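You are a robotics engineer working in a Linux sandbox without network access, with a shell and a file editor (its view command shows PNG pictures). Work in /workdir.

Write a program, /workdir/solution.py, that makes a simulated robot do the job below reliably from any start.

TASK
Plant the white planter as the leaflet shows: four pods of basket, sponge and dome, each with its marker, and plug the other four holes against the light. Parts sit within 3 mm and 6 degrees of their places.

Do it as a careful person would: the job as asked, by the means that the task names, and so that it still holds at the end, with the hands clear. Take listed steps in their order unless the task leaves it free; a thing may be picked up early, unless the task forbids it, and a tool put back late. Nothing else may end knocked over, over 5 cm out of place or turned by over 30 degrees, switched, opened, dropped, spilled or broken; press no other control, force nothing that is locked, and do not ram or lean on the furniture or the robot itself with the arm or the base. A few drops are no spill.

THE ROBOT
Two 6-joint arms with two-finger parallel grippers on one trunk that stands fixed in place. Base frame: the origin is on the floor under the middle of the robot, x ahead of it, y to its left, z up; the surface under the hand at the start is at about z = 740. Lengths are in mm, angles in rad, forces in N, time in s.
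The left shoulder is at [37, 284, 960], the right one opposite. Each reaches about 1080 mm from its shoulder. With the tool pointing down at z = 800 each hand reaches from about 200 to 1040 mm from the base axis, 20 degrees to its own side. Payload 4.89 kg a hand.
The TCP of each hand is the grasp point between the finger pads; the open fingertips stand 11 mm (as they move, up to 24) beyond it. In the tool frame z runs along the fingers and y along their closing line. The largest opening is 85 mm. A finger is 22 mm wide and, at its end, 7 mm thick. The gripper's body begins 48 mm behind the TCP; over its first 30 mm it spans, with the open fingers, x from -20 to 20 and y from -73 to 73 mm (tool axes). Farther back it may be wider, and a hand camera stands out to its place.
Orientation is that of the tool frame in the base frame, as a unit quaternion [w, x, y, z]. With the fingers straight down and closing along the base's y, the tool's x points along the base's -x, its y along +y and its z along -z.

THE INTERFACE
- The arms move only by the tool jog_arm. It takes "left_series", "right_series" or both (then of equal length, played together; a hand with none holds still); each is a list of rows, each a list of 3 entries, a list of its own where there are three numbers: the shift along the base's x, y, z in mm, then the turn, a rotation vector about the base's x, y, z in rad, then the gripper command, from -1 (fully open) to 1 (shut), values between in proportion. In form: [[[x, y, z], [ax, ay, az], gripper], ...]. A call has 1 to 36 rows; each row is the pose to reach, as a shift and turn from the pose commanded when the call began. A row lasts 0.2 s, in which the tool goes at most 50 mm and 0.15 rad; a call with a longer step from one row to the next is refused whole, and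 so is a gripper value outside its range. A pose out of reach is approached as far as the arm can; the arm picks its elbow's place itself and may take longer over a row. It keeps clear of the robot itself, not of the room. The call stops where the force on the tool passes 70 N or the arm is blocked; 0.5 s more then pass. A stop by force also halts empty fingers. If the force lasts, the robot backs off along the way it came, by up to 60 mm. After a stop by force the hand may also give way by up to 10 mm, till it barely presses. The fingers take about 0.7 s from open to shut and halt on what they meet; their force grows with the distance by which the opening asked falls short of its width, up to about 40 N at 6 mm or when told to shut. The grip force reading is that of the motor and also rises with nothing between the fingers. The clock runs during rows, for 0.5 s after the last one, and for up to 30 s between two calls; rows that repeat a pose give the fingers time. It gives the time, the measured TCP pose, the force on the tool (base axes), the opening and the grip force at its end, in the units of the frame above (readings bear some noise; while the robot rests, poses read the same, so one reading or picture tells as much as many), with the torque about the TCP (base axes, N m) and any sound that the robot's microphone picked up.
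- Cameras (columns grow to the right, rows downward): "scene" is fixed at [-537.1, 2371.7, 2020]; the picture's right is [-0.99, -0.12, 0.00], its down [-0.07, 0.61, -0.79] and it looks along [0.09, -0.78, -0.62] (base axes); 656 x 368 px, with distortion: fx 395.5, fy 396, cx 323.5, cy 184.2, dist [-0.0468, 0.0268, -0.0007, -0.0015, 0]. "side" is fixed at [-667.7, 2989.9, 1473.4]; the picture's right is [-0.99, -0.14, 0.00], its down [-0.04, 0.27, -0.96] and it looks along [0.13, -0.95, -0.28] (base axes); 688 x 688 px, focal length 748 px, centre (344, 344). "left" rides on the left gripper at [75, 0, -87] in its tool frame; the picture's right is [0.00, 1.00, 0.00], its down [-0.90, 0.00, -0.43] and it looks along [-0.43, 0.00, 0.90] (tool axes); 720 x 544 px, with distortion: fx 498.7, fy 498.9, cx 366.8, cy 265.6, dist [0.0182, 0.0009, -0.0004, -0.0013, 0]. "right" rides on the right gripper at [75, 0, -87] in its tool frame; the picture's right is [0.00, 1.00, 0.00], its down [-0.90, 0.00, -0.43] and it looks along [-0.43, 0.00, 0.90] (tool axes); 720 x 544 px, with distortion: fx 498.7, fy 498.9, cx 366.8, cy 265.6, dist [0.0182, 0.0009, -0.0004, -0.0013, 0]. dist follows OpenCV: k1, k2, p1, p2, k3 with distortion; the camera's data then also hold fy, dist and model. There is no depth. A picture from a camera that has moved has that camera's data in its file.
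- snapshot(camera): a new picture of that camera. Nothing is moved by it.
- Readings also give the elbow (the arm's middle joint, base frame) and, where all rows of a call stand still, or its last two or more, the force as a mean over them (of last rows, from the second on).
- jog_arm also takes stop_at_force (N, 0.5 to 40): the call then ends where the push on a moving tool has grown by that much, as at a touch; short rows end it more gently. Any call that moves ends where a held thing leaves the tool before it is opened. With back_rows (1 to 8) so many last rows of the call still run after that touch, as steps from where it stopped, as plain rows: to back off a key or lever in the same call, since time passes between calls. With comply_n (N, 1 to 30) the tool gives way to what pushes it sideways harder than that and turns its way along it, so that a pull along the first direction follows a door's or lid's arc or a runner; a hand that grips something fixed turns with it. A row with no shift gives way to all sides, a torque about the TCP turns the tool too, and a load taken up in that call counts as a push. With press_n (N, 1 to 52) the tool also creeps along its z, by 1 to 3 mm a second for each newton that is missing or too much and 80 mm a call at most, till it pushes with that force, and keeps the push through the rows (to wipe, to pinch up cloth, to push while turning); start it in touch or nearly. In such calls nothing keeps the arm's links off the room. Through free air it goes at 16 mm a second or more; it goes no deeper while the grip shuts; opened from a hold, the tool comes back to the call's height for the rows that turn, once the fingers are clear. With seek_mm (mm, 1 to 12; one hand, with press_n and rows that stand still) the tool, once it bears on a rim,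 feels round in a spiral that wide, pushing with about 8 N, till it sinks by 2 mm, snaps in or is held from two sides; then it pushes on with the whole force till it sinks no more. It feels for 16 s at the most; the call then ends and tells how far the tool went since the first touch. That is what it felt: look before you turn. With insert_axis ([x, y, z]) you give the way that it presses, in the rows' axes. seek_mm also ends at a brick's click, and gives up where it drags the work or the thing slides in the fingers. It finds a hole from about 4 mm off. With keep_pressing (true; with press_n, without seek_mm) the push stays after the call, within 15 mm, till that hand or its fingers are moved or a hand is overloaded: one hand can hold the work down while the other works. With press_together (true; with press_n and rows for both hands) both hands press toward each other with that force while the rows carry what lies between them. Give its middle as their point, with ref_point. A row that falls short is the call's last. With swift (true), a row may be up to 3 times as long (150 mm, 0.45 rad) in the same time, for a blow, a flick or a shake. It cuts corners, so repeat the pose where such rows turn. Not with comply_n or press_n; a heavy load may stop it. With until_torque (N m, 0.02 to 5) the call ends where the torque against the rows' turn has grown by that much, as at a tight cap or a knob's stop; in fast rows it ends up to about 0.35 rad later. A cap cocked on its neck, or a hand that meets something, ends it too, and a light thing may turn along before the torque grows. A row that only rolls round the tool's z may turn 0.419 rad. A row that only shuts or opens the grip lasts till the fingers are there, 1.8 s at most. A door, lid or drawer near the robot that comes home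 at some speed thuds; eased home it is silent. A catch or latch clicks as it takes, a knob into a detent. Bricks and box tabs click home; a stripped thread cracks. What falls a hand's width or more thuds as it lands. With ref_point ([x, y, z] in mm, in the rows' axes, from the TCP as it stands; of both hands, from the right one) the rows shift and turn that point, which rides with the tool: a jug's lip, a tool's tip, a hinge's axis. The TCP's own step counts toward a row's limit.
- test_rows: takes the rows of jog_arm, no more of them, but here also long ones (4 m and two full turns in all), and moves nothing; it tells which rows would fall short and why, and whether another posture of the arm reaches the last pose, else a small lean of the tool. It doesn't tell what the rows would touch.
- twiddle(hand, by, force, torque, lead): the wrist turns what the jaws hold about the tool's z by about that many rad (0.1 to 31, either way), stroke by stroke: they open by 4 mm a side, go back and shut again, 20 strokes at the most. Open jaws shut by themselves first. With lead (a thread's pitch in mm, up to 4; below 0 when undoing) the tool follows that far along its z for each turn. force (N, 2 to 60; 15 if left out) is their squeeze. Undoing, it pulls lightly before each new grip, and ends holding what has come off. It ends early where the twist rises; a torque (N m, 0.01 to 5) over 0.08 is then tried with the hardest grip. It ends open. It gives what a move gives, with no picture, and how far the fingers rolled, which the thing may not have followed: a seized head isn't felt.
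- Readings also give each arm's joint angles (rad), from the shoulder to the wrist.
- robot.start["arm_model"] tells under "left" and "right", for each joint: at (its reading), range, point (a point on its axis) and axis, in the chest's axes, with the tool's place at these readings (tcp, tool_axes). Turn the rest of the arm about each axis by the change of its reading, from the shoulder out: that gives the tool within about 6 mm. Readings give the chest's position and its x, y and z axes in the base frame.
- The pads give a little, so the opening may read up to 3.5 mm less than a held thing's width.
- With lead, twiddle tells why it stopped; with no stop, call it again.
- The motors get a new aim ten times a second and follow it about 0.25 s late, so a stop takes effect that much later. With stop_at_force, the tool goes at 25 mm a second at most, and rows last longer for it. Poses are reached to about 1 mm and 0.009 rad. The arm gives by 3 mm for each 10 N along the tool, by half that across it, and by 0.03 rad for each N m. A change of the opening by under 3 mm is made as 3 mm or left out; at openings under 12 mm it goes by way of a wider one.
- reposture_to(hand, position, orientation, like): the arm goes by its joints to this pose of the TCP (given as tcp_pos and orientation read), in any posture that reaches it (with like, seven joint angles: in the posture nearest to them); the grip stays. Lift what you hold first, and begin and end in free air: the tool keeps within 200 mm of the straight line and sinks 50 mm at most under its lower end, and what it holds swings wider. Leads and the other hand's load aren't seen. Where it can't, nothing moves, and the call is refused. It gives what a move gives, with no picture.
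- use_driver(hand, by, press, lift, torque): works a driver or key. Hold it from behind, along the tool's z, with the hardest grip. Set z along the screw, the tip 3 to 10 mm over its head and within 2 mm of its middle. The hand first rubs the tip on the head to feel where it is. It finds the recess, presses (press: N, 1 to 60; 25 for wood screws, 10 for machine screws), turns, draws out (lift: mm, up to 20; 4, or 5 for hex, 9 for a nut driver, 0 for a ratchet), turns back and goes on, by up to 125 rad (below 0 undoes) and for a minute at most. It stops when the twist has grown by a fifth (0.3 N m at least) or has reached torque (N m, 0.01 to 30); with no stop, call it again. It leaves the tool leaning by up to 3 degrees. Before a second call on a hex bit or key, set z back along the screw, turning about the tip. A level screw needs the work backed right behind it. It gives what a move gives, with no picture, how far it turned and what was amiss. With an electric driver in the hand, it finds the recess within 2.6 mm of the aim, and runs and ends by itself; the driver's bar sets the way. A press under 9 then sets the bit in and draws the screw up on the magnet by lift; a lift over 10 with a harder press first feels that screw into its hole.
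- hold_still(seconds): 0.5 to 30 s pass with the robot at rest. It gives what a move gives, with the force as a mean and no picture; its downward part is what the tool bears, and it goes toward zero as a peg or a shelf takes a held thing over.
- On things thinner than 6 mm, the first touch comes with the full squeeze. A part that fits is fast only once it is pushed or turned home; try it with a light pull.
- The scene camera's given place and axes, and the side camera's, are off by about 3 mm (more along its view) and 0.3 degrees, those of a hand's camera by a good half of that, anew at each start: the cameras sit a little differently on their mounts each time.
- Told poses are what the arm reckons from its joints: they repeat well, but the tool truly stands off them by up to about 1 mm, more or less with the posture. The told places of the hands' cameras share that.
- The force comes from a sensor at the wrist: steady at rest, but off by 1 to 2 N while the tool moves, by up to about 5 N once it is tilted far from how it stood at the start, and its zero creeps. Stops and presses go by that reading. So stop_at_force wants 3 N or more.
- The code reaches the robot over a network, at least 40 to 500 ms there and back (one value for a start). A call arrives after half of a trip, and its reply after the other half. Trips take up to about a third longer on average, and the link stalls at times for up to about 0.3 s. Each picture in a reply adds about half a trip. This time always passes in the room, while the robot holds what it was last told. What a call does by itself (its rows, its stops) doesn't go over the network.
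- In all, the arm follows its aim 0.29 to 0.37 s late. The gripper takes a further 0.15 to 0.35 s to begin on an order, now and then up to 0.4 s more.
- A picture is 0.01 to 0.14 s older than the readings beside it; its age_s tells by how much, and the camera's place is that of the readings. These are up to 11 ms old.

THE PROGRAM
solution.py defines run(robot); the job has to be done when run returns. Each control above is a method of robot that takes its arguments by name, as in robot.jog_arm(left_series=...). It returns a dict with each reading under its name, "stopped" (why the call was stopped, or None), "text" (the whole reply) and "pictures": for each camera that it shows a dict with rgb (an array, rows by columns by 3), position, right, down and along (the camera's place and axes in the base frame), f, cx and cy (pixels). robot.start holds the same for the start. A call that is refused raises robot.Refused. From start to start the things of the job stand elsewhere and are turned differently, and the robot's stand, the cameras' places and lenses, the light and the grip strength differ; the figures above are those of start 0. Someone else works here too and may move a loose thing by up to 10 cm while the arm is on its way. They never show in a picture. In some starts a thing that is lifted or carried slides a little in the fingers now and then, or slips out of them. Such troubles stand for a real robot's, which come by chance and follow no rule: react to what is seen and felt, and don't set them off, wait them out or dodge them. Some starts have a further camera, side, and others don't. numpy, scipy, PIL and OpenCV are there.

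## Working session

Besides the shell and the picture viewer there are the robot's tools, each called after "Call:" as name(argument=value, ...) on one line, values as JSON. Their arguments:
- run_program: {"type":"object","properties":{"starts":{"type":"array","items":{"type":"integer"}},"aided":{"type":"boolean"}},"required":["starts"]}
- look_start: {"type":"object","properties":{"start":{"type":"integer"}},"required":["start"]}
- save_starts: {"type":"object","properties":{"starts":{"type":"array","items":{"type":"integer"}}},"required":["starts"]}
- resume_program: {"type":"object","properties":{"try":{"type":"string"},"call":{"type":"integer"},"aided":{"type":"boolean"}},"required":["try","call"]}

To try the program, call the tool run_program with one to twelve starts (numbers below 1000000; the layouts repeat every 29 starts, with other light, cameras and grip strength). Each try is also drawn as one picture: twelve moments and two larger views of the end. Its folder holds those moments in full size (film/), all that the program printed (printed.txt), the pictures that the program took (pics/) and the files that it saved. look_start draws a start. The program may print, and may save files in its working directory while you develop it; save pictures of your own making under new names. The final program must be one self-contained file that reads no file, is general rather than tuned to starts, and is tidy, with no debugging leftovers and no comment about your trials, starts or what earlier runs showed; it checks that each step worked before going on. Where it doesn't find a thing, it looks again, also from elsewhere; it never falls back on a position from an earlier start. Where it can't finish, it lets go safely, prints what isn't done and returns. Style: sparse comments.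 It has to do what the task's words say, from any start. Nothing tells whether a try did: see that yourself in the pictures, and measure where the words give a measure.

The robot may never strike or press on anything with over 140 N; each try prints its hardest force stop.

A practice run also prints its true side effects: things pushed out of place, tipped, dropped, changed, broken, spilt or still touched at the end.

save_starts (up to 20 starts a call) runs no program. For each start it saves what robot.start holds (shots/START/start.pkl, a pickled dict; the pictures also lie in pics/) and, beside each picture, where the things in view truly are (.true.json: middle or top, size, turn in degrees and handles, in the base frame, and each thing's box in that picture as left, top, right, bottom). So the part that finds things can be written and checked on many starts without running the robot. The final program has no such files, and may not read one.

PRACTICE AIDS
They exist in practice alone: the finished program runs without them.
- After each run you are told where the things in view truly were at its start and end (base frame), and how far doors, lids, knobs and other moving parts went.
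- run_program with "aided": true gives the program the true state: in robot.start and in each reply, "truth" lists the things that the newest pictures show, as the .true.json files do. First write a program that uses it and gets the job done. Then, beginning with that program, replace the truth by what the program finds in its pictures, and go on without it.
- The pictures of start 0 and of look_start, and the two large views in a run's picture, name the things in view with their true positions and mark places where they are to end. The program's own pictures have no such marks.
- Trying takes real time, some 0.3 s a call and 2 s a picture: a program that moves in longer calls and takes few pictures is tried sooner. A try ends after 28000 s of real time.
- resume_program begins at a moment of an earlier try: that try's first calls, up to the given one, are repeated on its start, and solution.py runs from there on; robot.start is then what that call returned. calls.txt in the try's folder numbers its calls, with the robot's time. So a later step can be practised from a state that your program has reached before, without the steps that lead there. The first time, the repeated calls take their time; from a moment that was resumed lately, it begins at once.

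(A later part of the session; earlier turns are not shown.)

```bash
cd /workdir; cat src/c_view.py src/d_fixtures.py
```

```text
# ---------------------------------------------------------------- pictures

def ramp(values, low, high):
    return np.clip((values - low) / (high - low), 0, 1)


def blur(image, sigma):
    if sigma < 8:
        return cv2.GaussianBlur(image, (0, 0), sigma)
    small = cv2.resize(image, None, fx=0.125, fy=0.125, interpolation=cv2.INTER_AREA)
    return cv2.resize(cv2.GaussianBlur(small, (0, 0), sigma / 8), image.shape[::-1])


def surrounding(image, where):
    """The local mean of the image over these pixels."""
    weight = where.astype(np.float32)
    overall = (image * weight).sum() / (weight.sum() + 1)
    return (blur(image * weight, 24) + 1e-3 * overall) / (blur(weight, 24) + 1e-3)


def sample(image, pixels):
    """Interpolated values at these pixels, NaN outside the picture."""
    flat = pixels.reshape(-1, 2).astype(np.float32)
    padded = np.resize(flat, (-(-len(flat) // 1024), 1024, 2))
    values = cv2.remap(image, padded, None, cv2.INTER_LINEAR, borderValue=np.nan)
    return values.ravel()[:len(flat)].reshape(pixels.shape[:-1])


def known_mean(values, axis=None, default=np.nan):
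    count = np.isfinite(values).sum(axis)
    return np.where(count > 0, np.nansum(values, axis) / np.maximum(count, 1), default)


def box_corners(low, high):
    return np.array([[x, y, z] for x in (low[0], high[0]) for y in (low[1], high[1])
                     for z in (low[2], high[2])], float)


def finger_boxes(opening):
    """Boxes that hold the finger on the +y side: pad, backing, link."""
    inner, tip = opening / 2, finger_reach(opening)
    return [((-11, inner, tip - 38), (11, inner + 7.5, tip)),
            ((-11, inner, tip - 38), (11, inner + 14.5, tip - 6)),
            ((-14, max(inner - 4, 0), tip - 56), (14, inner + 27, tip - 36))]


class View:
    """One picture of a hand camera, freed of distortion, its colours taken relative to the table's wood."""

    def __init__(self, arm, picture):
        self.arm, self.tool = arm, (arm.at, arm.axes)
        self.focal = np.array([picture["f"], picture.get("fy", picture["f"])])
        self.middle = np.array([picture["cx"], picture["cy"]])
        lens = np.array([[self.focal[0], 0, self.middle[0]], [0, self.focal[1], self.middle[1]], [0, 0, 1]])
        rgb = cv2.undistort(picture["rgb"], lens, np.array(picture.get("dist", np.zeros(5)), float))
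        self.told_at = np.array(picture["position"], float)
        self.told_axes = camera_turn(picture)
        self.mount(arm.mount_error)

        self.hidden = np.ones(rgb.shape[:2], bool)
        self.hidden[4:-4, 4:-4] = False
        for side in (1, -1):
            for box in finger_boxes(arm.opening):
                self.hidden |= self.outline(arm.at + box_corners(*box) * [1, side, 1] @ arm.axes.T, grow=6)

        self.rgb = cv2.GaussianBlur(rgb.astype(np.float32), (0, 0), 0.7)
        red, green, blue = np.log(self.rgb + 2).transpose(2, 0, 1)
        warm, greenish = red - blue, 2 * green - red - blue
        if arm.wood is None:
            wood = ~self.hidden & (warm > np.percentile(warm[~self.hidden], 88) - 0.12)
            arm.wood = float(np.median(warm[wood])), float(np.median(greenish[wood]))
        self.pale, self.green = arm.wood[0] - warm, greenish - arm.wood[1]
        self.light = (red + green + blue) / 3
        wood = ~self.hidden & (abs(self.pale) < 0.19) & (abs(self.green) < 0.06)
        self.bright = self.light - surrounding(self.light, wood)
        self.paler = self.pale - surrounding(self.pale, wood)

    def mount(self, error):
        self.at = self.told_at + error[:3] @ self.told_axes
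        self.axes = Rotation.from_rotvec(error[3:]).as_matrix() @ self.told_axes

    def project(self, points):
        local = (points - self.at) @ self.axes.T
        return local[..., :2] / np.maximum(local[..., 2:], 1.0) * self.focal + self.middle

    def rays(self, pixels):
        flat = (pixels - self.middle) / self.focal
        return unit(np.concatenate([flat, np.ones_like(flat[..., :1])], axis=-1) @ self.axes)

    def on_level(self, pixels, z):
        rays = self.rays(pixels)
        return self.at + rays * ((z - self.at[2]) / rays[..., 2])[..., None]

    def outline(self, points, grow=0):
        """The pixels that the convex hull of these points covers."""
        mask = np.zeros(self.hidden.shape, np.uint8)
        hull = cv2.convexHull(np.clip(self.project(points), -2e4, 2e4).round().astype(np.int32))
        cv2.fillConvexPoly(mask, hull, 1)
        if grow:
            cv2.polylines(mask, [hull], True, 1, 2 * grow)
        return mask > 0

    def outlines(self, parts, grow=0):
        mask = np.zeros(self.hidden.shape, bool)
        for part in parts:
            if (part.p - self.at) @ self.axes[2] > 50:
                for piece in part.pieces:
                    mask |= self.outline(part.p + piece @ part.R.T, grow)
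        return mask

    def seen(self, image, hidden=False):
        return np.where(self.hidden | hidden, np.nan, image).astype(np.float32)


def climb(score, start, spread, rounds=8, tries=120):
    """Random search for the highest score near start; score takes many guesses at once."""
    random = np.random.default_rng(0)
    best, spread = np.array(start, float), np.array(spread, float)
    for _ in range(rounds):
        guesses = best + random.standard_normal((tries, len(best))) * spread
        guesses[0] = best
        top = guesses[np.argsort(-score(guesses))[:tries // 8]]
        best = np.average(top, axis=0, weights=np.linspace(1, 0.1, len(top)) ** 2)
        spread = 0.35 * spread + 0.65 * top.std(axis=0)
    return best, float(score(best[None])[0])
# ---------------------------------------------------------------- planter, boards, leaflet

DECK, RIM, BOARD = TABLE + 92, TABLE + 95, TABLE + 9
HOLES = np.array([[u, v, DECK] for u in (-119, -47, 25, 97) for v in (-32, 32)], float)
SLOTS = HOLES + 31 * X
HOLE_RADIUS, SLOT_RADIUS, RING_RADIUS = 16.0, 3.75, 9.5
CELL = 4.0
GROUND = np.stack(np.meshgrid(np.arange(120, 1240, CELL), np.arange(-820, 820, CELL), indexing="ij"), axis=-1)


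def placed(points, pose):
    """Points of a thing that stands at (x, y, yaw); for several poses, a set of points each."""
    x, y, yaw = np.moveaxis(np.asarray(pose, float), -1, 0)[..., None]
    c, s = np.cos(np.radians(yaw)), np.sin(np.radians(yaw))
    u, v, z = np.transpose(points)
    return np.stack([x + c * u - s * v, y + s * u + c * v, z + 0 * x], axis=-1)


def within(points, pose):
    """The points in the frame of a thing that stands at (x, y, yaw)."""
    return (points - [pose[0], pose[1], 0]) @ turn(Z, pose[2])


def rounded_box(half_u, half_v, corner, z, spacing):
    """Points around a box with round corners, and their outward normals."""
    points, normals = [], []
    for quarter in range(4):
        a, b = (half_u, half_v)[quarter % 2], (half_v, half_u)[quarter % 2]
        side = np.linspace(corner - b, b - corner, max(2, int(2 * (b - corner) / spacing)))
        bend = np.array([heading(t) for t in np.linspace(0, 90, int(1.6 * corner / spacing) + 2)[1:-1]])
        bend = bend.reshape(-1, 3)
        spin = turn(Z, 90 * quarter).T
        points += [(a * X + side[:, None] * Y) @ spin, ([a - corner, b - corner, 0] + corner * bend) @ spin]
        normals += [np.tile(X @ spin, (len(side), 1)), bend @ spin]
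    return np.vstack(points) + z * Z, np.vstack(normals)


def from_above(views, images, z):
    """The mean of the images over the level plane at this height."""
    points = np.dstack([GROUND, np.full(GROUND.shape[:2], z)])
    return known_mean(np.array([sample(image, view.project(points)) for view, image in zip(views, images)]), 0)


def locate(views, images, inside, outside, yaws, allowed=True):
    """Poses (x, y, yaw), best first, at which the images are high inside and low outside."""
    points = np.vstack([inside, outside])
    weights = np.r_[np.full(len(inside), 1 / len(inside)), np.full(len(outside), -1 / len(outside))]
    layers = {z: np.nan_to_num(from_above(views, images, z) - 0.5).astype(np.float32) for z in set(points[:, 2])}
    half = int(np.hypot(*points.T[:2]).max() / CELL) + 1
    found = []
    for yaw in yaws:
        cells = np.round(placed(points, (0, 0, yaw))[:, :2] / CELL).astype(int) + half
        score = 0
        for z, layer in layers.items():
            kernel = np.zeros((2 * half + 1,) * 2, np.float32)
            np.add.at(kernel, tuple(cells.T), weights * (points[:, 2] == z))
            score = score + cv2.filter2D(layer, -1, kernel, borderType=cv2.BORDER_CONSTANT)
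        score = np.where(allowed, score, -1)
        best = np.unravel_index(np.argmax(score), score.shape)
        found.append((score[best], *GROUND[best], yaw))

    def contrast(poses):
        at = placed(points, poses)
        values = np.array([sample(image, view.project(at)) for view, image in zip(views, images)])
        return known_mean(values, 0, 0.5) @ weights
    return climb(contrast, max(found)[1:], (3, 3, 1.5), rounds=5)


def deck_edges():
    """Points on the edges in the deck, their outward normals, and whether the outside is lighter (0: either)."""
    rim, rim_normals = rounded_box(155.3, 72.6, 30, DECK + 1.5, 7)
    groups = [(rim, rim_normals, 1)]
    for hole, slot in zip(HOLES, SLOTS):
        groups += [(hole + HOLE_RADIUS * circle(24), circle(24), 0), (slot + SLOT_RADIUS * circle(8), circle(8), 1),
                   (slot + RING_RADIUS * circle(16), circle(16), -1)]
    return (np.vstack([g[0] for g in groups]), np.vstack([g[1] for g in groups]),
            np.concatenate([np.full(len(g[0]), g[2]) for g in groups]))


EDGE_POINTS, EDGE_NORMALS, EDGE_SENSE = deck_edges()


def find_edges(view, image, pose, reach):
    """The deck's edges that show within reach of their places: their numbers and pixels."""
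    steps = np.linspace(-reach, reach, 25)
    lines = EDGE_POINTS[:, None] + steps[:, None] * EDGE_NORMALS[:, None]
    profile = sample(image, view.project(placed(lines.reshape(-1, 3), pose))).reshape(len(lines), -1)
    whole = np.isfinite(profile).all(axis=1)
    slope = np.gradient(np.nan_to_num(profile), steps, axis=1)
    slope = np.where(EDGE_SENSE[:, None] == 0, abs(slope), slope * EDGE_SENSE[:, None])
    peak = slope.argmax(axis=1)
    near = (abs(np.arange(25) - peak[:, None]) * (steps[1] - steps[0]) < 1.1) * np.maximum(slope, 0) ** 2
    shift = near @ steps / np.maximum(near.sum(axis=1), 1e-9)
    strong = slope.max(axis=1) * norm(view.at[2] - DECK) / 300 > 0.09 * np.nan_to_num(profile).mean(axis=1) + 1.5
    index = np.flatnonzero(whole & strong & (peak > 1) & (peak < 23))
    points = EDGE_POINTS[index] + shift[index, None] * EDGE_NORMALS[index]
    return index, view.project(placed(points, pose))


def fit_planter(views, pose, reaches=(8, 4, 2.5, 2), calibrate=False, covered=None, doubt=50.0):
    """Moves the pose, and if asked the camera's mount, onto the edges. Also gives how many of them fit."""
    covered = covered or [False] * len(views)
    images = [view.seen(view.rgb.max(axis=2), mask) for view, mask in zip(views, covered)]
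    state = np.r_[pose, views[0].arm.mount_error] if calibrate else np.array(pose, float)
    spread = np.array([doubt, doubt, doubt / 3, 1.2, 1.2, 2.2, 0.002, 0.002, 0.002])[:len(state)]
    expected = np.r_[pose, np.zeros(6)][:len(state)]

    def misses(state):
        result = []
        for view, (index, pixels) in zip(views, edges):
            if calibrate:
                view.mount(state[3:])
            off = view.on_level(pixels, EDGE_POINTS[index, 2]) - placed(EDGE_POINTS[index], state[:3])
            result.append((off * placed(EDGE_NORMALS[index], (0, 0, state[2]))).sum(axis=1))
        return np.concatenate(result)

    for reach in reaches:
        edges = [find_edges(view, image, state[:3], reach) for view, image in zip(views, images)]
        for _ in range(4):
            miss = misses(state)
            slopes = np.column_stack([(misses(state + step) - miss) * 1e3 for step in np.diag(spread) * 1e-3])
            weight = 0.5 / (1 + (miss / (0.2 * reach)) ** 2) ** 2
            normal = slopes.T @ (slopes * weight[:, None]) + np.eye(len(state))
            state = state - spread * np.linalg.solve(normal, slopes.T @ (miss * weight) + (state - expected) / spread)
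    miss = misses(state)
    if calibrate:
        views[0].arm.mount_error = state[3:]
    return state[:3], int((abs(miss) < 0.6).sum())


def grid(us, vs, z):
    return np.array([[u, v, z] for u in us for v in vs], float)


def find_planter(views):
    """The planter's pose, as yet uncertain by half a turn, or None."""
    images = [view.seen(ramp(view.pale, 0.3, 0.45)) for view in views]
    inside = np.vstack([rounded_box(a, a - 82, 25, DECK, 12)[0] for a in (150, 125)])
    outside = np.vstack([rounded_box(a, a - 82, 35, DECK, 12)[0] for a in (164, 176)])
    pose, contrast = locate(views, images, inside, outside, range(-90, 90, 4))
    return pose if contrast > 0.55 else None


def find_table(views):
    """The corners of the table top, as far as the views show it."""
    images = [view.seen(blur(view.pale + 1.5 * np.maximum(-view.green, 0), 2) < 0.21) for view in views]
    wood = cv2.morphologyEx((from_above(views, images, TABLE) > 0.7).astype(np.uint8), cv2.MORPH_OPEN, np.ones((5, 5)))
    rows, columns = (np.flatnonzero(count > 0.3 * count.max())[[0, -1]] for count in (wood.sum(1), wood.sum(0)))
    return grid(GROUND[rows, 0, 0] + [-2, 2], GROUND[0, columns, 1] + [-2, 2], TABLE)


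Block = namedtuple("Block", "u half_u half_v top corner")
PLANTER = Block(0, 158.5, 76, DECK, 32)
BASKET_BOARD = [Block(0, 75, 150, BOARD, 0), Block(35, 21, 127, TABLE + 25, 0), Block(-40, 19, 127, TABLE + 25, 0)]
DOME_BOARD = [Block(0, 105, 150, BOARD, 0), Block(74, 13, 120, TABLE + 39, 0)]
LEAFLET_HALF_WIDTH, LEAFLET_HALF_DEPTH, LEAFLET_TOP, LEAFLET_SLOPE = 210.0, 96.5, TABLE + 265, 0.55


def rack_border(rack, gap):
    half_u, half_v = rack.half_u + gap, rack.half_v + gap
    return rack.u * X + np.vstack([grid([-half_u, half_u], np.linspace(-half_v, half_v, 20), rack.top),
                                   grid(np.linspace(4 - rack.half_u, rack.half_u - 4, 12), [-half_v, half_v], rack.top)])


def leaflet_face(us, z):
    return grid(us, [(z - TABLE) * LEAFLET_SLOPE - LEAFLET_HALF_DEPTH], z)


def find_board(views, hidden, blocks, allowed):
    """The boards are of the table's colour; they are found by their darker, redder racks."""
    images = [view.seen(ramp(-view.green - 0.25 * view.pale, 0.02, 0.09) * (view.pale < 0.1), mask | (view.pale > 0.2))
              for view, mask in zip(views, hidden)]
    inside, outside = (np.vstack([rack_border(rack, gap) for rack in blocks[1:] for gap in gaps])
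                       for gaps in ((-2, -6), (3, 8)))
    return locate(views, images, inside, outside, range(-120, -57, 3), allowed)


def find_leaflet(views, hidden, allowed):
    images = [view.seen(ramp(view.pale, 0.16, 0.28), mask) for view, mask in zip(views, hidden)]
    levels = TABLE + np.array([10, 60, 120])
    inside = np.vstack([leaflet_face(np.linspace(-200, 200, 21), z) for z in levels])
    outside = np.vstack([leaflet_face([-240, -230, -220, 220, 230, 240], z) for z in levels[:2]]
                        + [grid(np.linspace(-200, 200, 21), [-104], TABLE)])
    return locate(views, images, inside, outside, range(-126, -50, 4), allowed)[0]
```

```bash
cd /workdir; cat src/e_parts.py src/f_room.py
```

```text
# ---------------------------------------------------------------- parts

# profile: convex pieces as (radius, height) about the part's middle; plate: the fin or flag as (half width, from, to);
# seat: height of the middle once in place; hue: a marker's colour as (pale, green).
Kind = namedtuple("Kind", "name half profile plate seat hue")
BASKET = Kind("basket", 24, [[(10.25, -24), (14.75, 21.5)], [(20.75, 21.5), (20.75, 24)]], None, DECK - 21.5, None)
SPONGE = Kind("sponge", 19, [[(8, -19), (11.75, 19)]], None, DECK - 25, None)
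DOME = Kind("dome", 16, [[(12.3, -16), (12.3, -9.7)], [(19.5, -9.7), (19.5, -8.5)],
                         [(16.5, -8.5), (16.2, 5), (14, 11.5), (7.5, 15.2), (1, 16)]], None, DECK + 12, None)
PLUG = Kind("plug", 10, [[(14.5, -10), (14.5, -4)], [(19.75, -4), (19.75, -1)]], (12, -1, 10), DECK + 3.5, None)
MARKERS = [Kind(name + " marker", 43, [[(1.5, -43), (3.25, -36), (3.25, -15)], [(5.5, -15), (5.5, -12.5)],
                                       [(2.5, -12.5), (2.5, 22)]], (14, 22, 43), DECK + 15, hue)
           for name, hue in (("basil", (-0.28, 0.95)), ("dill", (-1.0, 0.76)), ("thyme", (0.62, -0.82)),
                             ("mint", (-1.25, 0.19)))]
KINDS = {kind.name: kind for kind in (BASKET, SPONGE, DOME, PLUG, *MARKERS)}
RING = circle(28)


def pieces_of(kind, cut):
    """The convex pieces of a part as point sets, without what lies below the cut."""
    pieces = []
    for piece in kind.profile:
        radii, heights = np.transpose(piece)
        if heights[-1] > cut:
            heights_left = np.unique(np.maximum(heights, cut))
            pieces.append(np.vstack([RING * np.interp(h, heights, radii) + h * Z for h in heights_left]))
    if kind.plate:
        half, low, high = kind.plate
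        pieces.append(box_corners((-half, -1.5, low), (half, 1.5, high)))
    return pieces


def corner_distance(a, b):
    """The signed distance from a square corner, given those from its two faces."""
    return np.hypot(np.maximum(a, 0), np.maximum(b, 0)) + np.minimum(np.maximum(a, b), 0)


class Part:
    """A part's middle p and its axes R; cut is the height up to which it is sunk in a hole."""

    def __init__(self, kind, p, R, cut=-99.0):
        self.kind, self.p, self.R, self.cut = kind, np.array(p, float), R, cut
        self.pieces = pieces_of(kind, cut)
        self.misfit, self.failures = 0.0, 0

    def moved(self, p, R):
        other = copy.copy(self)
        other.p, other.R = p, R
        return other

    @property
    def axis(self):
        return self.R[:, 2]

    @property
    def tilt(self):
        return angle(self.axis, Z)

    def points(self):
        return self.p + np.vstack(self.pieces) @ self.R.T

    def distance(self, points):
        height = (points - self.p) @ self.axis
        radius = np.sqrt(np.maximum(((points - self.p) ** 2).sum(axis=-1) - height ** 2, 0))
        plate = [[(self.kind.plate[0], h) for h in self.kind.plate[1:]]] if self.kind.plate else []
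        result = np.inf
        for piece in self.kind.profile + plate:
            radii, heights = np.transpose(piece)
            beyond = np.maximum(heights[0] - height, height - heights[-1])
            result = np.minimum(result, corner_distance(radius - np.interp(height, heights, radii), beyond))
        return result


def nearest_hue(pale, green):
    """The number of the marker colour that is closest, and how much of it there is."""
    hues = np.array([marker.hue for marker in MARKERS], np.float32)
    along = np.stack([pale, green], axis=-1) @ unit(hues).T.astype(np.float32)
    nearest = along.argmax(axis=-1)
    return nearest, along.max(axis=-1) / np.linalg.norm(hues, axis=1)[nearest]


def against_wood(view, kind):
    """How much each pixel looks like this kind of part rather than like wood."""
    if kind.hue:
        nearest, strength = nearest_hue(view.pale, view.green)
        return ramp(strength, 0.32, 0.62) * (nearest == MARKERS.index(kind))
    if kind is SPONGE:
        peat = ramp(view.paler - 1.5 * view.green, 0.08, 0.26) * ramp(-view.bright, 0.15, 0.5)
        return np.maximum(peat, ramp(-view.bright, 1.2, 1.7) * ramp(view.green, 0.12, 0.04))
    return ramp(view.paler, 0.12, 0.36) if kind is BASKET else ramp(view.paler, 0.1, 0.3)


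def against_deck(view, kind, bare):
    """The same against the grey deck, of which the bare pixels are given."""
    pale, green, light = (image - surrounding(image, bare) for image in (view.pale, view.green, view.light))
    if kind.hue:
        return against_wood(view, kind) * ramp(np.hypot(pale, green), 0.25, 0.45)
    if kind is SPONGE:
        return ramp(-pale, 0.1, 0.24) * (green < 0.05)
    if kind is DOME:
        return ramp(pale + green, 0.04, 0.12) * (abs(green) < 0.3)
    return ramp(light, 0.2, 0.55) if kind is BASKET else ramp(-light, 0.08, 0.25)


class Patch:
    """The piece of a view around one part, in which outlines are drawn and compared."""

    def __init__(self, view, image, part, size):
        self.view, self.size = view, size
        self.mm = 2 * (np.hypot(part.kind.half, 20) + 12) / size
        self.scale = norm(part.p - view.at) / view.focal[0] / self.mm
        self.origin = view.project(part.p) - size / 2 / self.scale
        warp = np.column_stack([np.eye(2), -self.origin]) * self.scale
        target = cv2.warpAffine(image, warp, (size, size), borderValue=np.nan)
        self.known, self.target = np.isfinite(target).astype(np.float32), np.nan_to_num(target)
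        if part.kind is BASKET:
            slot = cv2.getStructuringElement(cv2.MORPH_ELLIPSE, (int(5 / self.mm) * 2 + 1,) * 2)
            self.target = cv2.morphologyEx(self.target, cv2.MORPH_CLOSE, slot)

    def draw(self, part):
        mask = np.zeros((self.size, self.size), np.float32)
        pixels = ((self.view.project(part.points()) - self.origin) * self.scale).astype(np.float32)
        start = 0
        for piece in part.pieces:
            hull = cv2.convexHull(pixels[start:start + len(piece)])[:, 0]
            hull -= 0.4 * np.sign(hull - hull.mean(axis=0))
            cv2.fillConvexPoly(mask, (hull * 16).round().astype(np.int32), 1.0, shift=4)
            start += len(piece)
        return mask * self.known


def misfit(patches, part):
    """0 where the outline matches the pictures, 1 where it covers nothing like the part."""
    wrong = area = 0
    for patch in patches:
        drawn = patch.draw(part)
        near = cv2.dilate(drawn, np.ones((int(4 / patch.mm) * 2 + 1,) * 2, np.uint8))
        wrong += (abs(drawn - patch.target) * near).sum() * patch.mm ** 2
        area += drawn.sum() * patch.mm ** 2
    return wrong / area if area > 60 else 1.0


def unexplained(patches, part):
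    return sum((patch.draw(part) * (1 - 2 * patch.target)).sum() * patch.mm ** 2 for patch in patches)


def shifted(part, step):
    return part.moved(part.p + step[:3], Rotation.from_rotvec(step[3:]).as_matrix() @ part.R)


def free_moves(part):
    """Unit steps (shift, rotation) in all the ways that change a part's outline."""
    lever = 1 / max(part.kind.half, 20)
    turns = part.R.T[:3 if part.kind.hue else 2] * lever * np.array([[1], [1], [3]])[:3 if part.kind.hue else 2]
    return np.vstack([np.eye(6)[:3], np.column_stack([0 * turns, turns])])


def fit_outline(patches, part, moves, blurs, stiffness=0.0):
    """Gauss-Newton steps along the given moves; stiffness pulls each of them back to the start."""
    gone = np.zeros(len(moves))
    stiffness = np.eye(len(moves)) * stiffness
    for width in blurs:
        step = max(0.6 * width, 0.5)
        trials = [(shifted(part, move * step), shifted(part, -move * step)) for move in moves]
        normal, pull = stiffness + 0.02 * np.eye(len(moves)), -stiffness @ gone
        for patch in patches:
            def soft(image):
                return cv2.GaussianBlur(image, (0, 0), max(width / patch.mm, 0.9)).ravel() * patch.mm
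            slopes = np.array([soft(patch.draw(a) - patch.draw(b)) for a, b in trials]) / (2 * step)
            normal = normal + width * slopes @ slopes.T
            pull = pull + width * slopes @ soft(patch.target * patch.known - patch.draw(part))
        change = np.linalg.solve(normal + 0.02 * np.diag(np.diag(normal)), pull)
        change *= min(1, 3 * width / max(norm(change), 1e-9))
        part, gone = shifted(part, change @ moves), gone + change
    return part


def pointing(axis, side=None):
    x = across(axis)[0] if side is None else unit(side - axis * (side @ axis))
    return np.column_stack([x, np.cross(axis, x), axis])


def poses_to_try(kind, spot):
    """A part turned every way, each with the bulk of it at the spot."""
    bulk = {"basket": 7, "sponge": 2, "dome": 0, "plug": -3}.get(kind.name, 14)
    model = Part(kind, spot, np.eye(3))
    for tilt, count in ((0, 1), (30, 6), (58, 10), (86, 24 if kind.hue else 14), (110, 10), (145, 5), (180, 1)):
        for azimuth in np.arange(count) * 360 / count:
            axis = leaning(azimuth, tilt)
            yield model.moved(spot - bulk * axis, pointing(axis, heading(azimuth + 90)))


def fin_direction(views, plug):
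    """The plug turned so that its x runs along the edges that show on its disc."""
    u, v = np.meshgrid(*[np.arange(-17, 17.1, 0.5)] * 2)
    points = plug.p + np.dstack([u, v, np.ones_like(u)]) @ plug.R.T
    doubled = 0
    for view in views:
        down, right = np.gradient(blur(sample(view.seen(view.light), view.project(points)), 1.5))
        doubled += np.nansum((right + 1j * down) ** 2 * (np.hypot(u, v) < 12.5))
    return plug.moved(plug.p, plug.R @ turn(Z, np.degrees(np.angle(doubled)) / 2 + 90))


def spots_of(views, images, levels, size):
    """Places, the plainest first, at which all views show something of about this size."""
    volume = []
    for z in levels:
        points = np.dstack([GROUND, np.full(GROUND.shape[:2], z)])
        values = np.array([sample(image, view.project(points)) for view, image in zip(views, images)])
        agreed = np.nansum(values, axis=0) / np.maximum(np.isfinite(values).sum(axis=0) + 0.3, 2.3)
        volume.append(blur(agreed.astype(np.float32) ** 2, size / CELL))
    volume = np.array(volume)
    peaks = np.argwhere((volume == ndimage.maximum_filter(volume, (9, 5, 5))) & (volume > 0.25))
    return [np.r_[GROUND[i, j], levels[k]] for k, i, j in sorted(peaks, key=lambda peak: -volume[tuple(peak)])]


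def thickened(image, size):
    return cv2.dilate(np.nan_to_num(image), np.ones((size, size))) + 0 * image


def kind_by_brightness(views, images, spot):
    """Baskets are lighter than the wood, plugs darker, domes about as light."""
    shown = np.concatenate([view.bright[view.outline(spot + 19 * RING) & (np.nan_to_num(image) > 0.8)]
                            for view, image in zip(views, images)] + [[0]])
    return PLUG if np.median(shown) < -0.45 else BASKET if np.percentile(shown, 80) > 0.38 else DOME


def parts_distance(points, parts, reach):
    """The distance to the nearest part, as far as that is under reach."""
    flat = np.reshape(points, (-1, 3))
    result = np.full(len(flat), float(reach))
    for part in parts:
        near = ((flat - part.p) ** 2).sum(axis=1) < (reach + part.kind.half + 10) ** 2
        if near.any():
            result[near] = np.minimum(result[near], part.distance(flat[near]))
    return result.reshape(np.shape(points)[:-1])
# ---------------------------------------------------------------- the room as the robot knows it

def block_distance(local, block):
    """The signed distance from a block's sides, for points in the frame of its fixture."""
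    return corner_distance(abs(local[..., 0] - block.u) - block.half_u + block.corner,
                           abs(local[..., 1]) - block.half_v + block.corner) - block.corner


class Room:
    """Where the table, the planter, the boards, the leaflet and the parts are."""

    def __init__(self, views, planter):
        self.planter, self.table = planter, find_table(views)
        self.loose, self.set, self.boards = [], set(), {}
        behind = (GROUND[..., 0] > planter[0] + 120) & (GROUND[..., 0] < self.table[:, 0].max())
        self.leaflet = find_leaflet(views, [view.outline(self.planter_corners()) for view in views],
                                    behind & (abs(GROUND[..., 1] - planter[1]) < 250))
        for side in (1, -1):
            self.find_board(views, side)

    def find_board(self, views, side):
        blocks = BASKET_BOARD if side > 0 else DOME_BOARD
        pose, contrast = find_board(views, [self.cover(view) for view in views], blocks,
                                    (GROUND[..., 1] - self.planter[1]) * side > 120)
        if contrast > 0.35 or side not in self.boards:
            self.boards[side] = blocks, pose

    def align_marker_rack(self):
        """The markers that stand in the rack show its place better than its own ends do."""
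        blocks, pose = self.boards[-1]
        slots = placed(grid([75], [-108, -36, 36, 108], 0), pose)[:, :2]
        offsets = [min(part.p[:2] - slots, key=norm) for part in self.loose if part.kind.hue and part.tilt < 5]
        offsets = [offset for offset in offsets if norm(offset) < 30]
        if len(offsets) > 1:
            self.boards[-1] = blocks, pose + np.r_[np.median(offsets, axis=0), 0]

    def seated(self, kind, site, sunk=True):
        """The part as it stands when it is in its place."""
        p = placed((SLOTS if kind.hue else HOLES)[[site]], self.planter)[0]
        floor = DECK + 2.5 * (kind in (SPONGE, DOME))
        return Part(kind, [p[0], p[1], kind.seat], turn(Z, self.planter[2]), floor - kind.seat if sunk else -99)

    def parts(self, but=None):
        in_place = [self.seated(KINDS[name], site) for name, site in sorted(self.set) if name != SPONGE.name]
        return [part for part in self.loose if part is not but] + in_place

    def planter_corners(self):
        return placed(np.vstack([rounded_box(158.5, 76, 32, z, 12)[0] for z in (TABLE, RIM)]), self.planter)

    def leaflet_corners(self):
        ends = [-LEAFLET_HALF_WIDTH, LEAFLET_HALF_WIDTH]
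        return placed(np.vstack([leaflet_face(ends, TABLE), leaflet_face(ends, LEAFLET_TOP),
                                 grid(ends, [LEAFLET_HALF_DEPTH], TABLE)]), self.leaflet)

    def cover(self, view):
        """The pixels that show the planter, the leaflet or what lies beyond the table."""
        return (view.outline(self.planter_corners(), grow=3) | view.outline(self.leaflet_corners(), grow=6)
                | ~view.outline(self.table))

    def evidence(self, view, kind, others=(), high=False):
        """How much each pixel speaks for such a part, NaN where that can't be told; high: above the deck."""
        image, hidden, taken = against_wood(view, kind), self.cover(view), view.outlines(others, grow=2)
        if high:
            bare = view.outline(placed(rounded_box(152, 69.5, 28, DECK, 12)[0], self.planter)) & ~taken
            for centres, radius in ((HOLES, HOLE_RADIUS + 1), (SLOTS, RING_RADIUS + 1.5)):
                for centre in centres:
                    bare &= ~view.outline(placed(centre + radius * RING, self.planter))
            image, hidden = np.where(bare, against_deck(view, kind, bare & ~view.hidden), image), hidden & ~bare
        return view.seen(image, hidden | taken)

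    def blocks(self):
        return [([PLANTER], self.planter)] + list(self.boards.values())

    def level(self, points, margin=0.0):
        """The height of what lies under these points, the fixtures grown by the margin."""
        level = np.full(np.shape(points)[:-1], TABLE)
        for blocks, pose in self.blocks():
            local = within(points, pose)
            for block in blocks:
                level = np.where(block_distance(local, block) < margin, np.maximum(level, block.top), level)
        return level

    def unsupported(self, part):
        """By how much the part would hover over, or be sunk into, what it stands on."""
        points = part.points()
        return max(-(points[:, 2] - self.level(points, -4)).min(), (points[:, 2] - self.level(points, 4)).min(), 0)

    def leaflet_distance(self, points):
        u, v, z = np.moveaxis(within(points, self.leaflet), -1, 0)
        face = ((z - TABLE) * LEAFLET_SLOPE - LEAFLET_HALF_DEPTH - v) / np.hypot(1, LEAFLET_SLOPE)
        return corner_distance(abs(u) - LEAFLET_HALF_WIDTH, np.maximum(face, z - LEAFLET_TOP)) - 8

    def planter_distance(self, points):
        side, z = block_distance(within(points, self.planter), PLANTER), points[..., 2]
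        return np.minimum(corner_distance(side, z - DECK), corner_distance(abs(side + 2) - 2, z - RIM))

    def distance(self, points, parts):
        """How far the points are from everything that the arm must not touch."""
        x, y, z = np.moveaxis(points, -1, 0)
        gaps = [z - TABLE, y - self.table[:, 1].min() - 10, corner_distance(np.hypot(x, y) - 130, z - 1100),
                self.leaflet_distance(points), self.planter_distance(points)]
        for blocks, pose in self.boards.values():
            local = within(points, pose)
            gaps += [corner_distance(block_distance(local, block) - 1.5, z - block.top) for block in blocks]
        return np.minimum(np.min(gaps, axis=0), parts_distance(points, parts, 110))

    def standing(self, kind, spot):
        """The ways in which a part could stand upright at the spot: on a surface or sunk in a rack."""
        for level in {float(self.level(spot, margin)) for margin in (-6, 6)}:
            in_rack = BOARD < level < DECK
            if kind.hue and in_rack:
                yield from (Part(kind, [*spot[:2], level + 15], turn(Z, yaw), -15) for yaw in (-90, -45, 0, 45))
            elif not kind.hue:
                yield Part(kind, [*spot[:2], level + kind.half], np.eye(3))
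                if in_rack and kind in (BASKET, SPONGE):
                    yield Part(kind, [*spot[:2], BOARD + kind.half], np.eye(3), level - BOARD - kind.half)

    def fit_part(self, views, images, kind, spot, tries=6):
        """The resting pose near the spot that fits the pictures best; upright unless they speak against it."""
        guesses = list(poses_to_try(kind, spot))
        coarse = [Patch(view, image, guesses[0], 64) for view, image in zip(views, images)]
        guesses.sort(key=lambda guess: unexplained(coarse, guess))
        distinct = []
        for guess in guesses:
            if len(distinct) < tries and all(angle(guess.axis, other.axis) > 40 for other in distinct):
                distinct.append(guess)

        def cost(part, patches):
            area = sum(patch.draw(part).sum() * patch.mm ** 2 for patch in patches)
            doubt = 0.025 + 0.015 * max(self.unsupported(part) - 2, 0) if part.tilt > 0.01 else 0
            return unexplained(patches, part) + doubt * area

        def improved(part, patches, blurs, upright):
            slides = np.eye(6)[[0, 1, 5] if kind.hue else [0, 1]] * [1, 1, 1, 1, 1, 0.15]
            return fit_outline(patches, part, slides if upright else free_moves(part), blurs)

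        fits = []
        for upright, group in ((True, list(self.standing(kind, spot))), (False, distinct)):
            group = [improved(guess, coarse, (3, 3, 2, 2, 1.5, 1.5), upright) for guess in group]
            fits += [(fit, upright) for fit in sorted(group, key=lambda fit: cost(fit, coarse))[:2]]
        centre = min((fit for fit, _ in fits), key=lambda fit: cost(fit, coarse))
        fine = [Patch(view, image, centre, 128) for view, image in zip(views, images)]
        part = min((improved(fit, fine, (1.2, 0.8, 0.8), upright) for fit, upright in fits),
                   key=lambda fit: cost(fit, fine))
        part.misfit = misfit(fine, part)
        return fin_direction(views, part) if kind is PLUG else part

    def find_parts(self, views, kinds, high=False):
        """Adds the loose parts of these kinds that the views show on the table or, if high, on the deck."""
        floor = DECK if high else TABLE
        for look in (*MARKERS, *((BASKET, DOME, PLUG) if high else (DOME,)), SPONGE):
            family = [look] if high or look is not DOME else [BASKET, DOME, PLUG]
            if not any(kind in kinds for kind in family):
                continue
            images = [self.evidence(view, look, self.parts(), high) for view in views]
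            if look.hue:
                spots = spots_of(views, [thickened(image, 9) for image in images], floor + np.r_[3, 20:90:15], 5)
            else:
                spots = spots_of(views, images, floor + np.r_[6:60:10], 7)
            for spot in spots[:6 * len(family)]:
                if parts_distance(spot, self.parts(), 60) < 6:
                    continue
                kind = family[0] if len(family) == 1 else kind_by_brightness(views, images, spot)
                part = self.fit_part(views, images, kind, spot, tries=4)
                if (kind in kinds and part.misfit < 0.6 and parts_distance(part.p, self.parts(), 60) > 4
                        and (part.cut > -99 or self.unsupported(part) < 9)):
                    self.loose.append(part)
        for kind in kinds:
            for surplus in sorted(self.loose_of(kind), key=lambda part: part.misfit)[self.left_of(kind):]:
                self.loose.remove(surplus)

    def loose_of(self, kind):
        return [part for part in self.loose if part.kind is kind]

    def left_of(self, kind):
        """How many parts of this kind are not yet in place."""
        return (1 if kind.hue else 4) - sum(name == kind.name for name, _ in self.set)
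```

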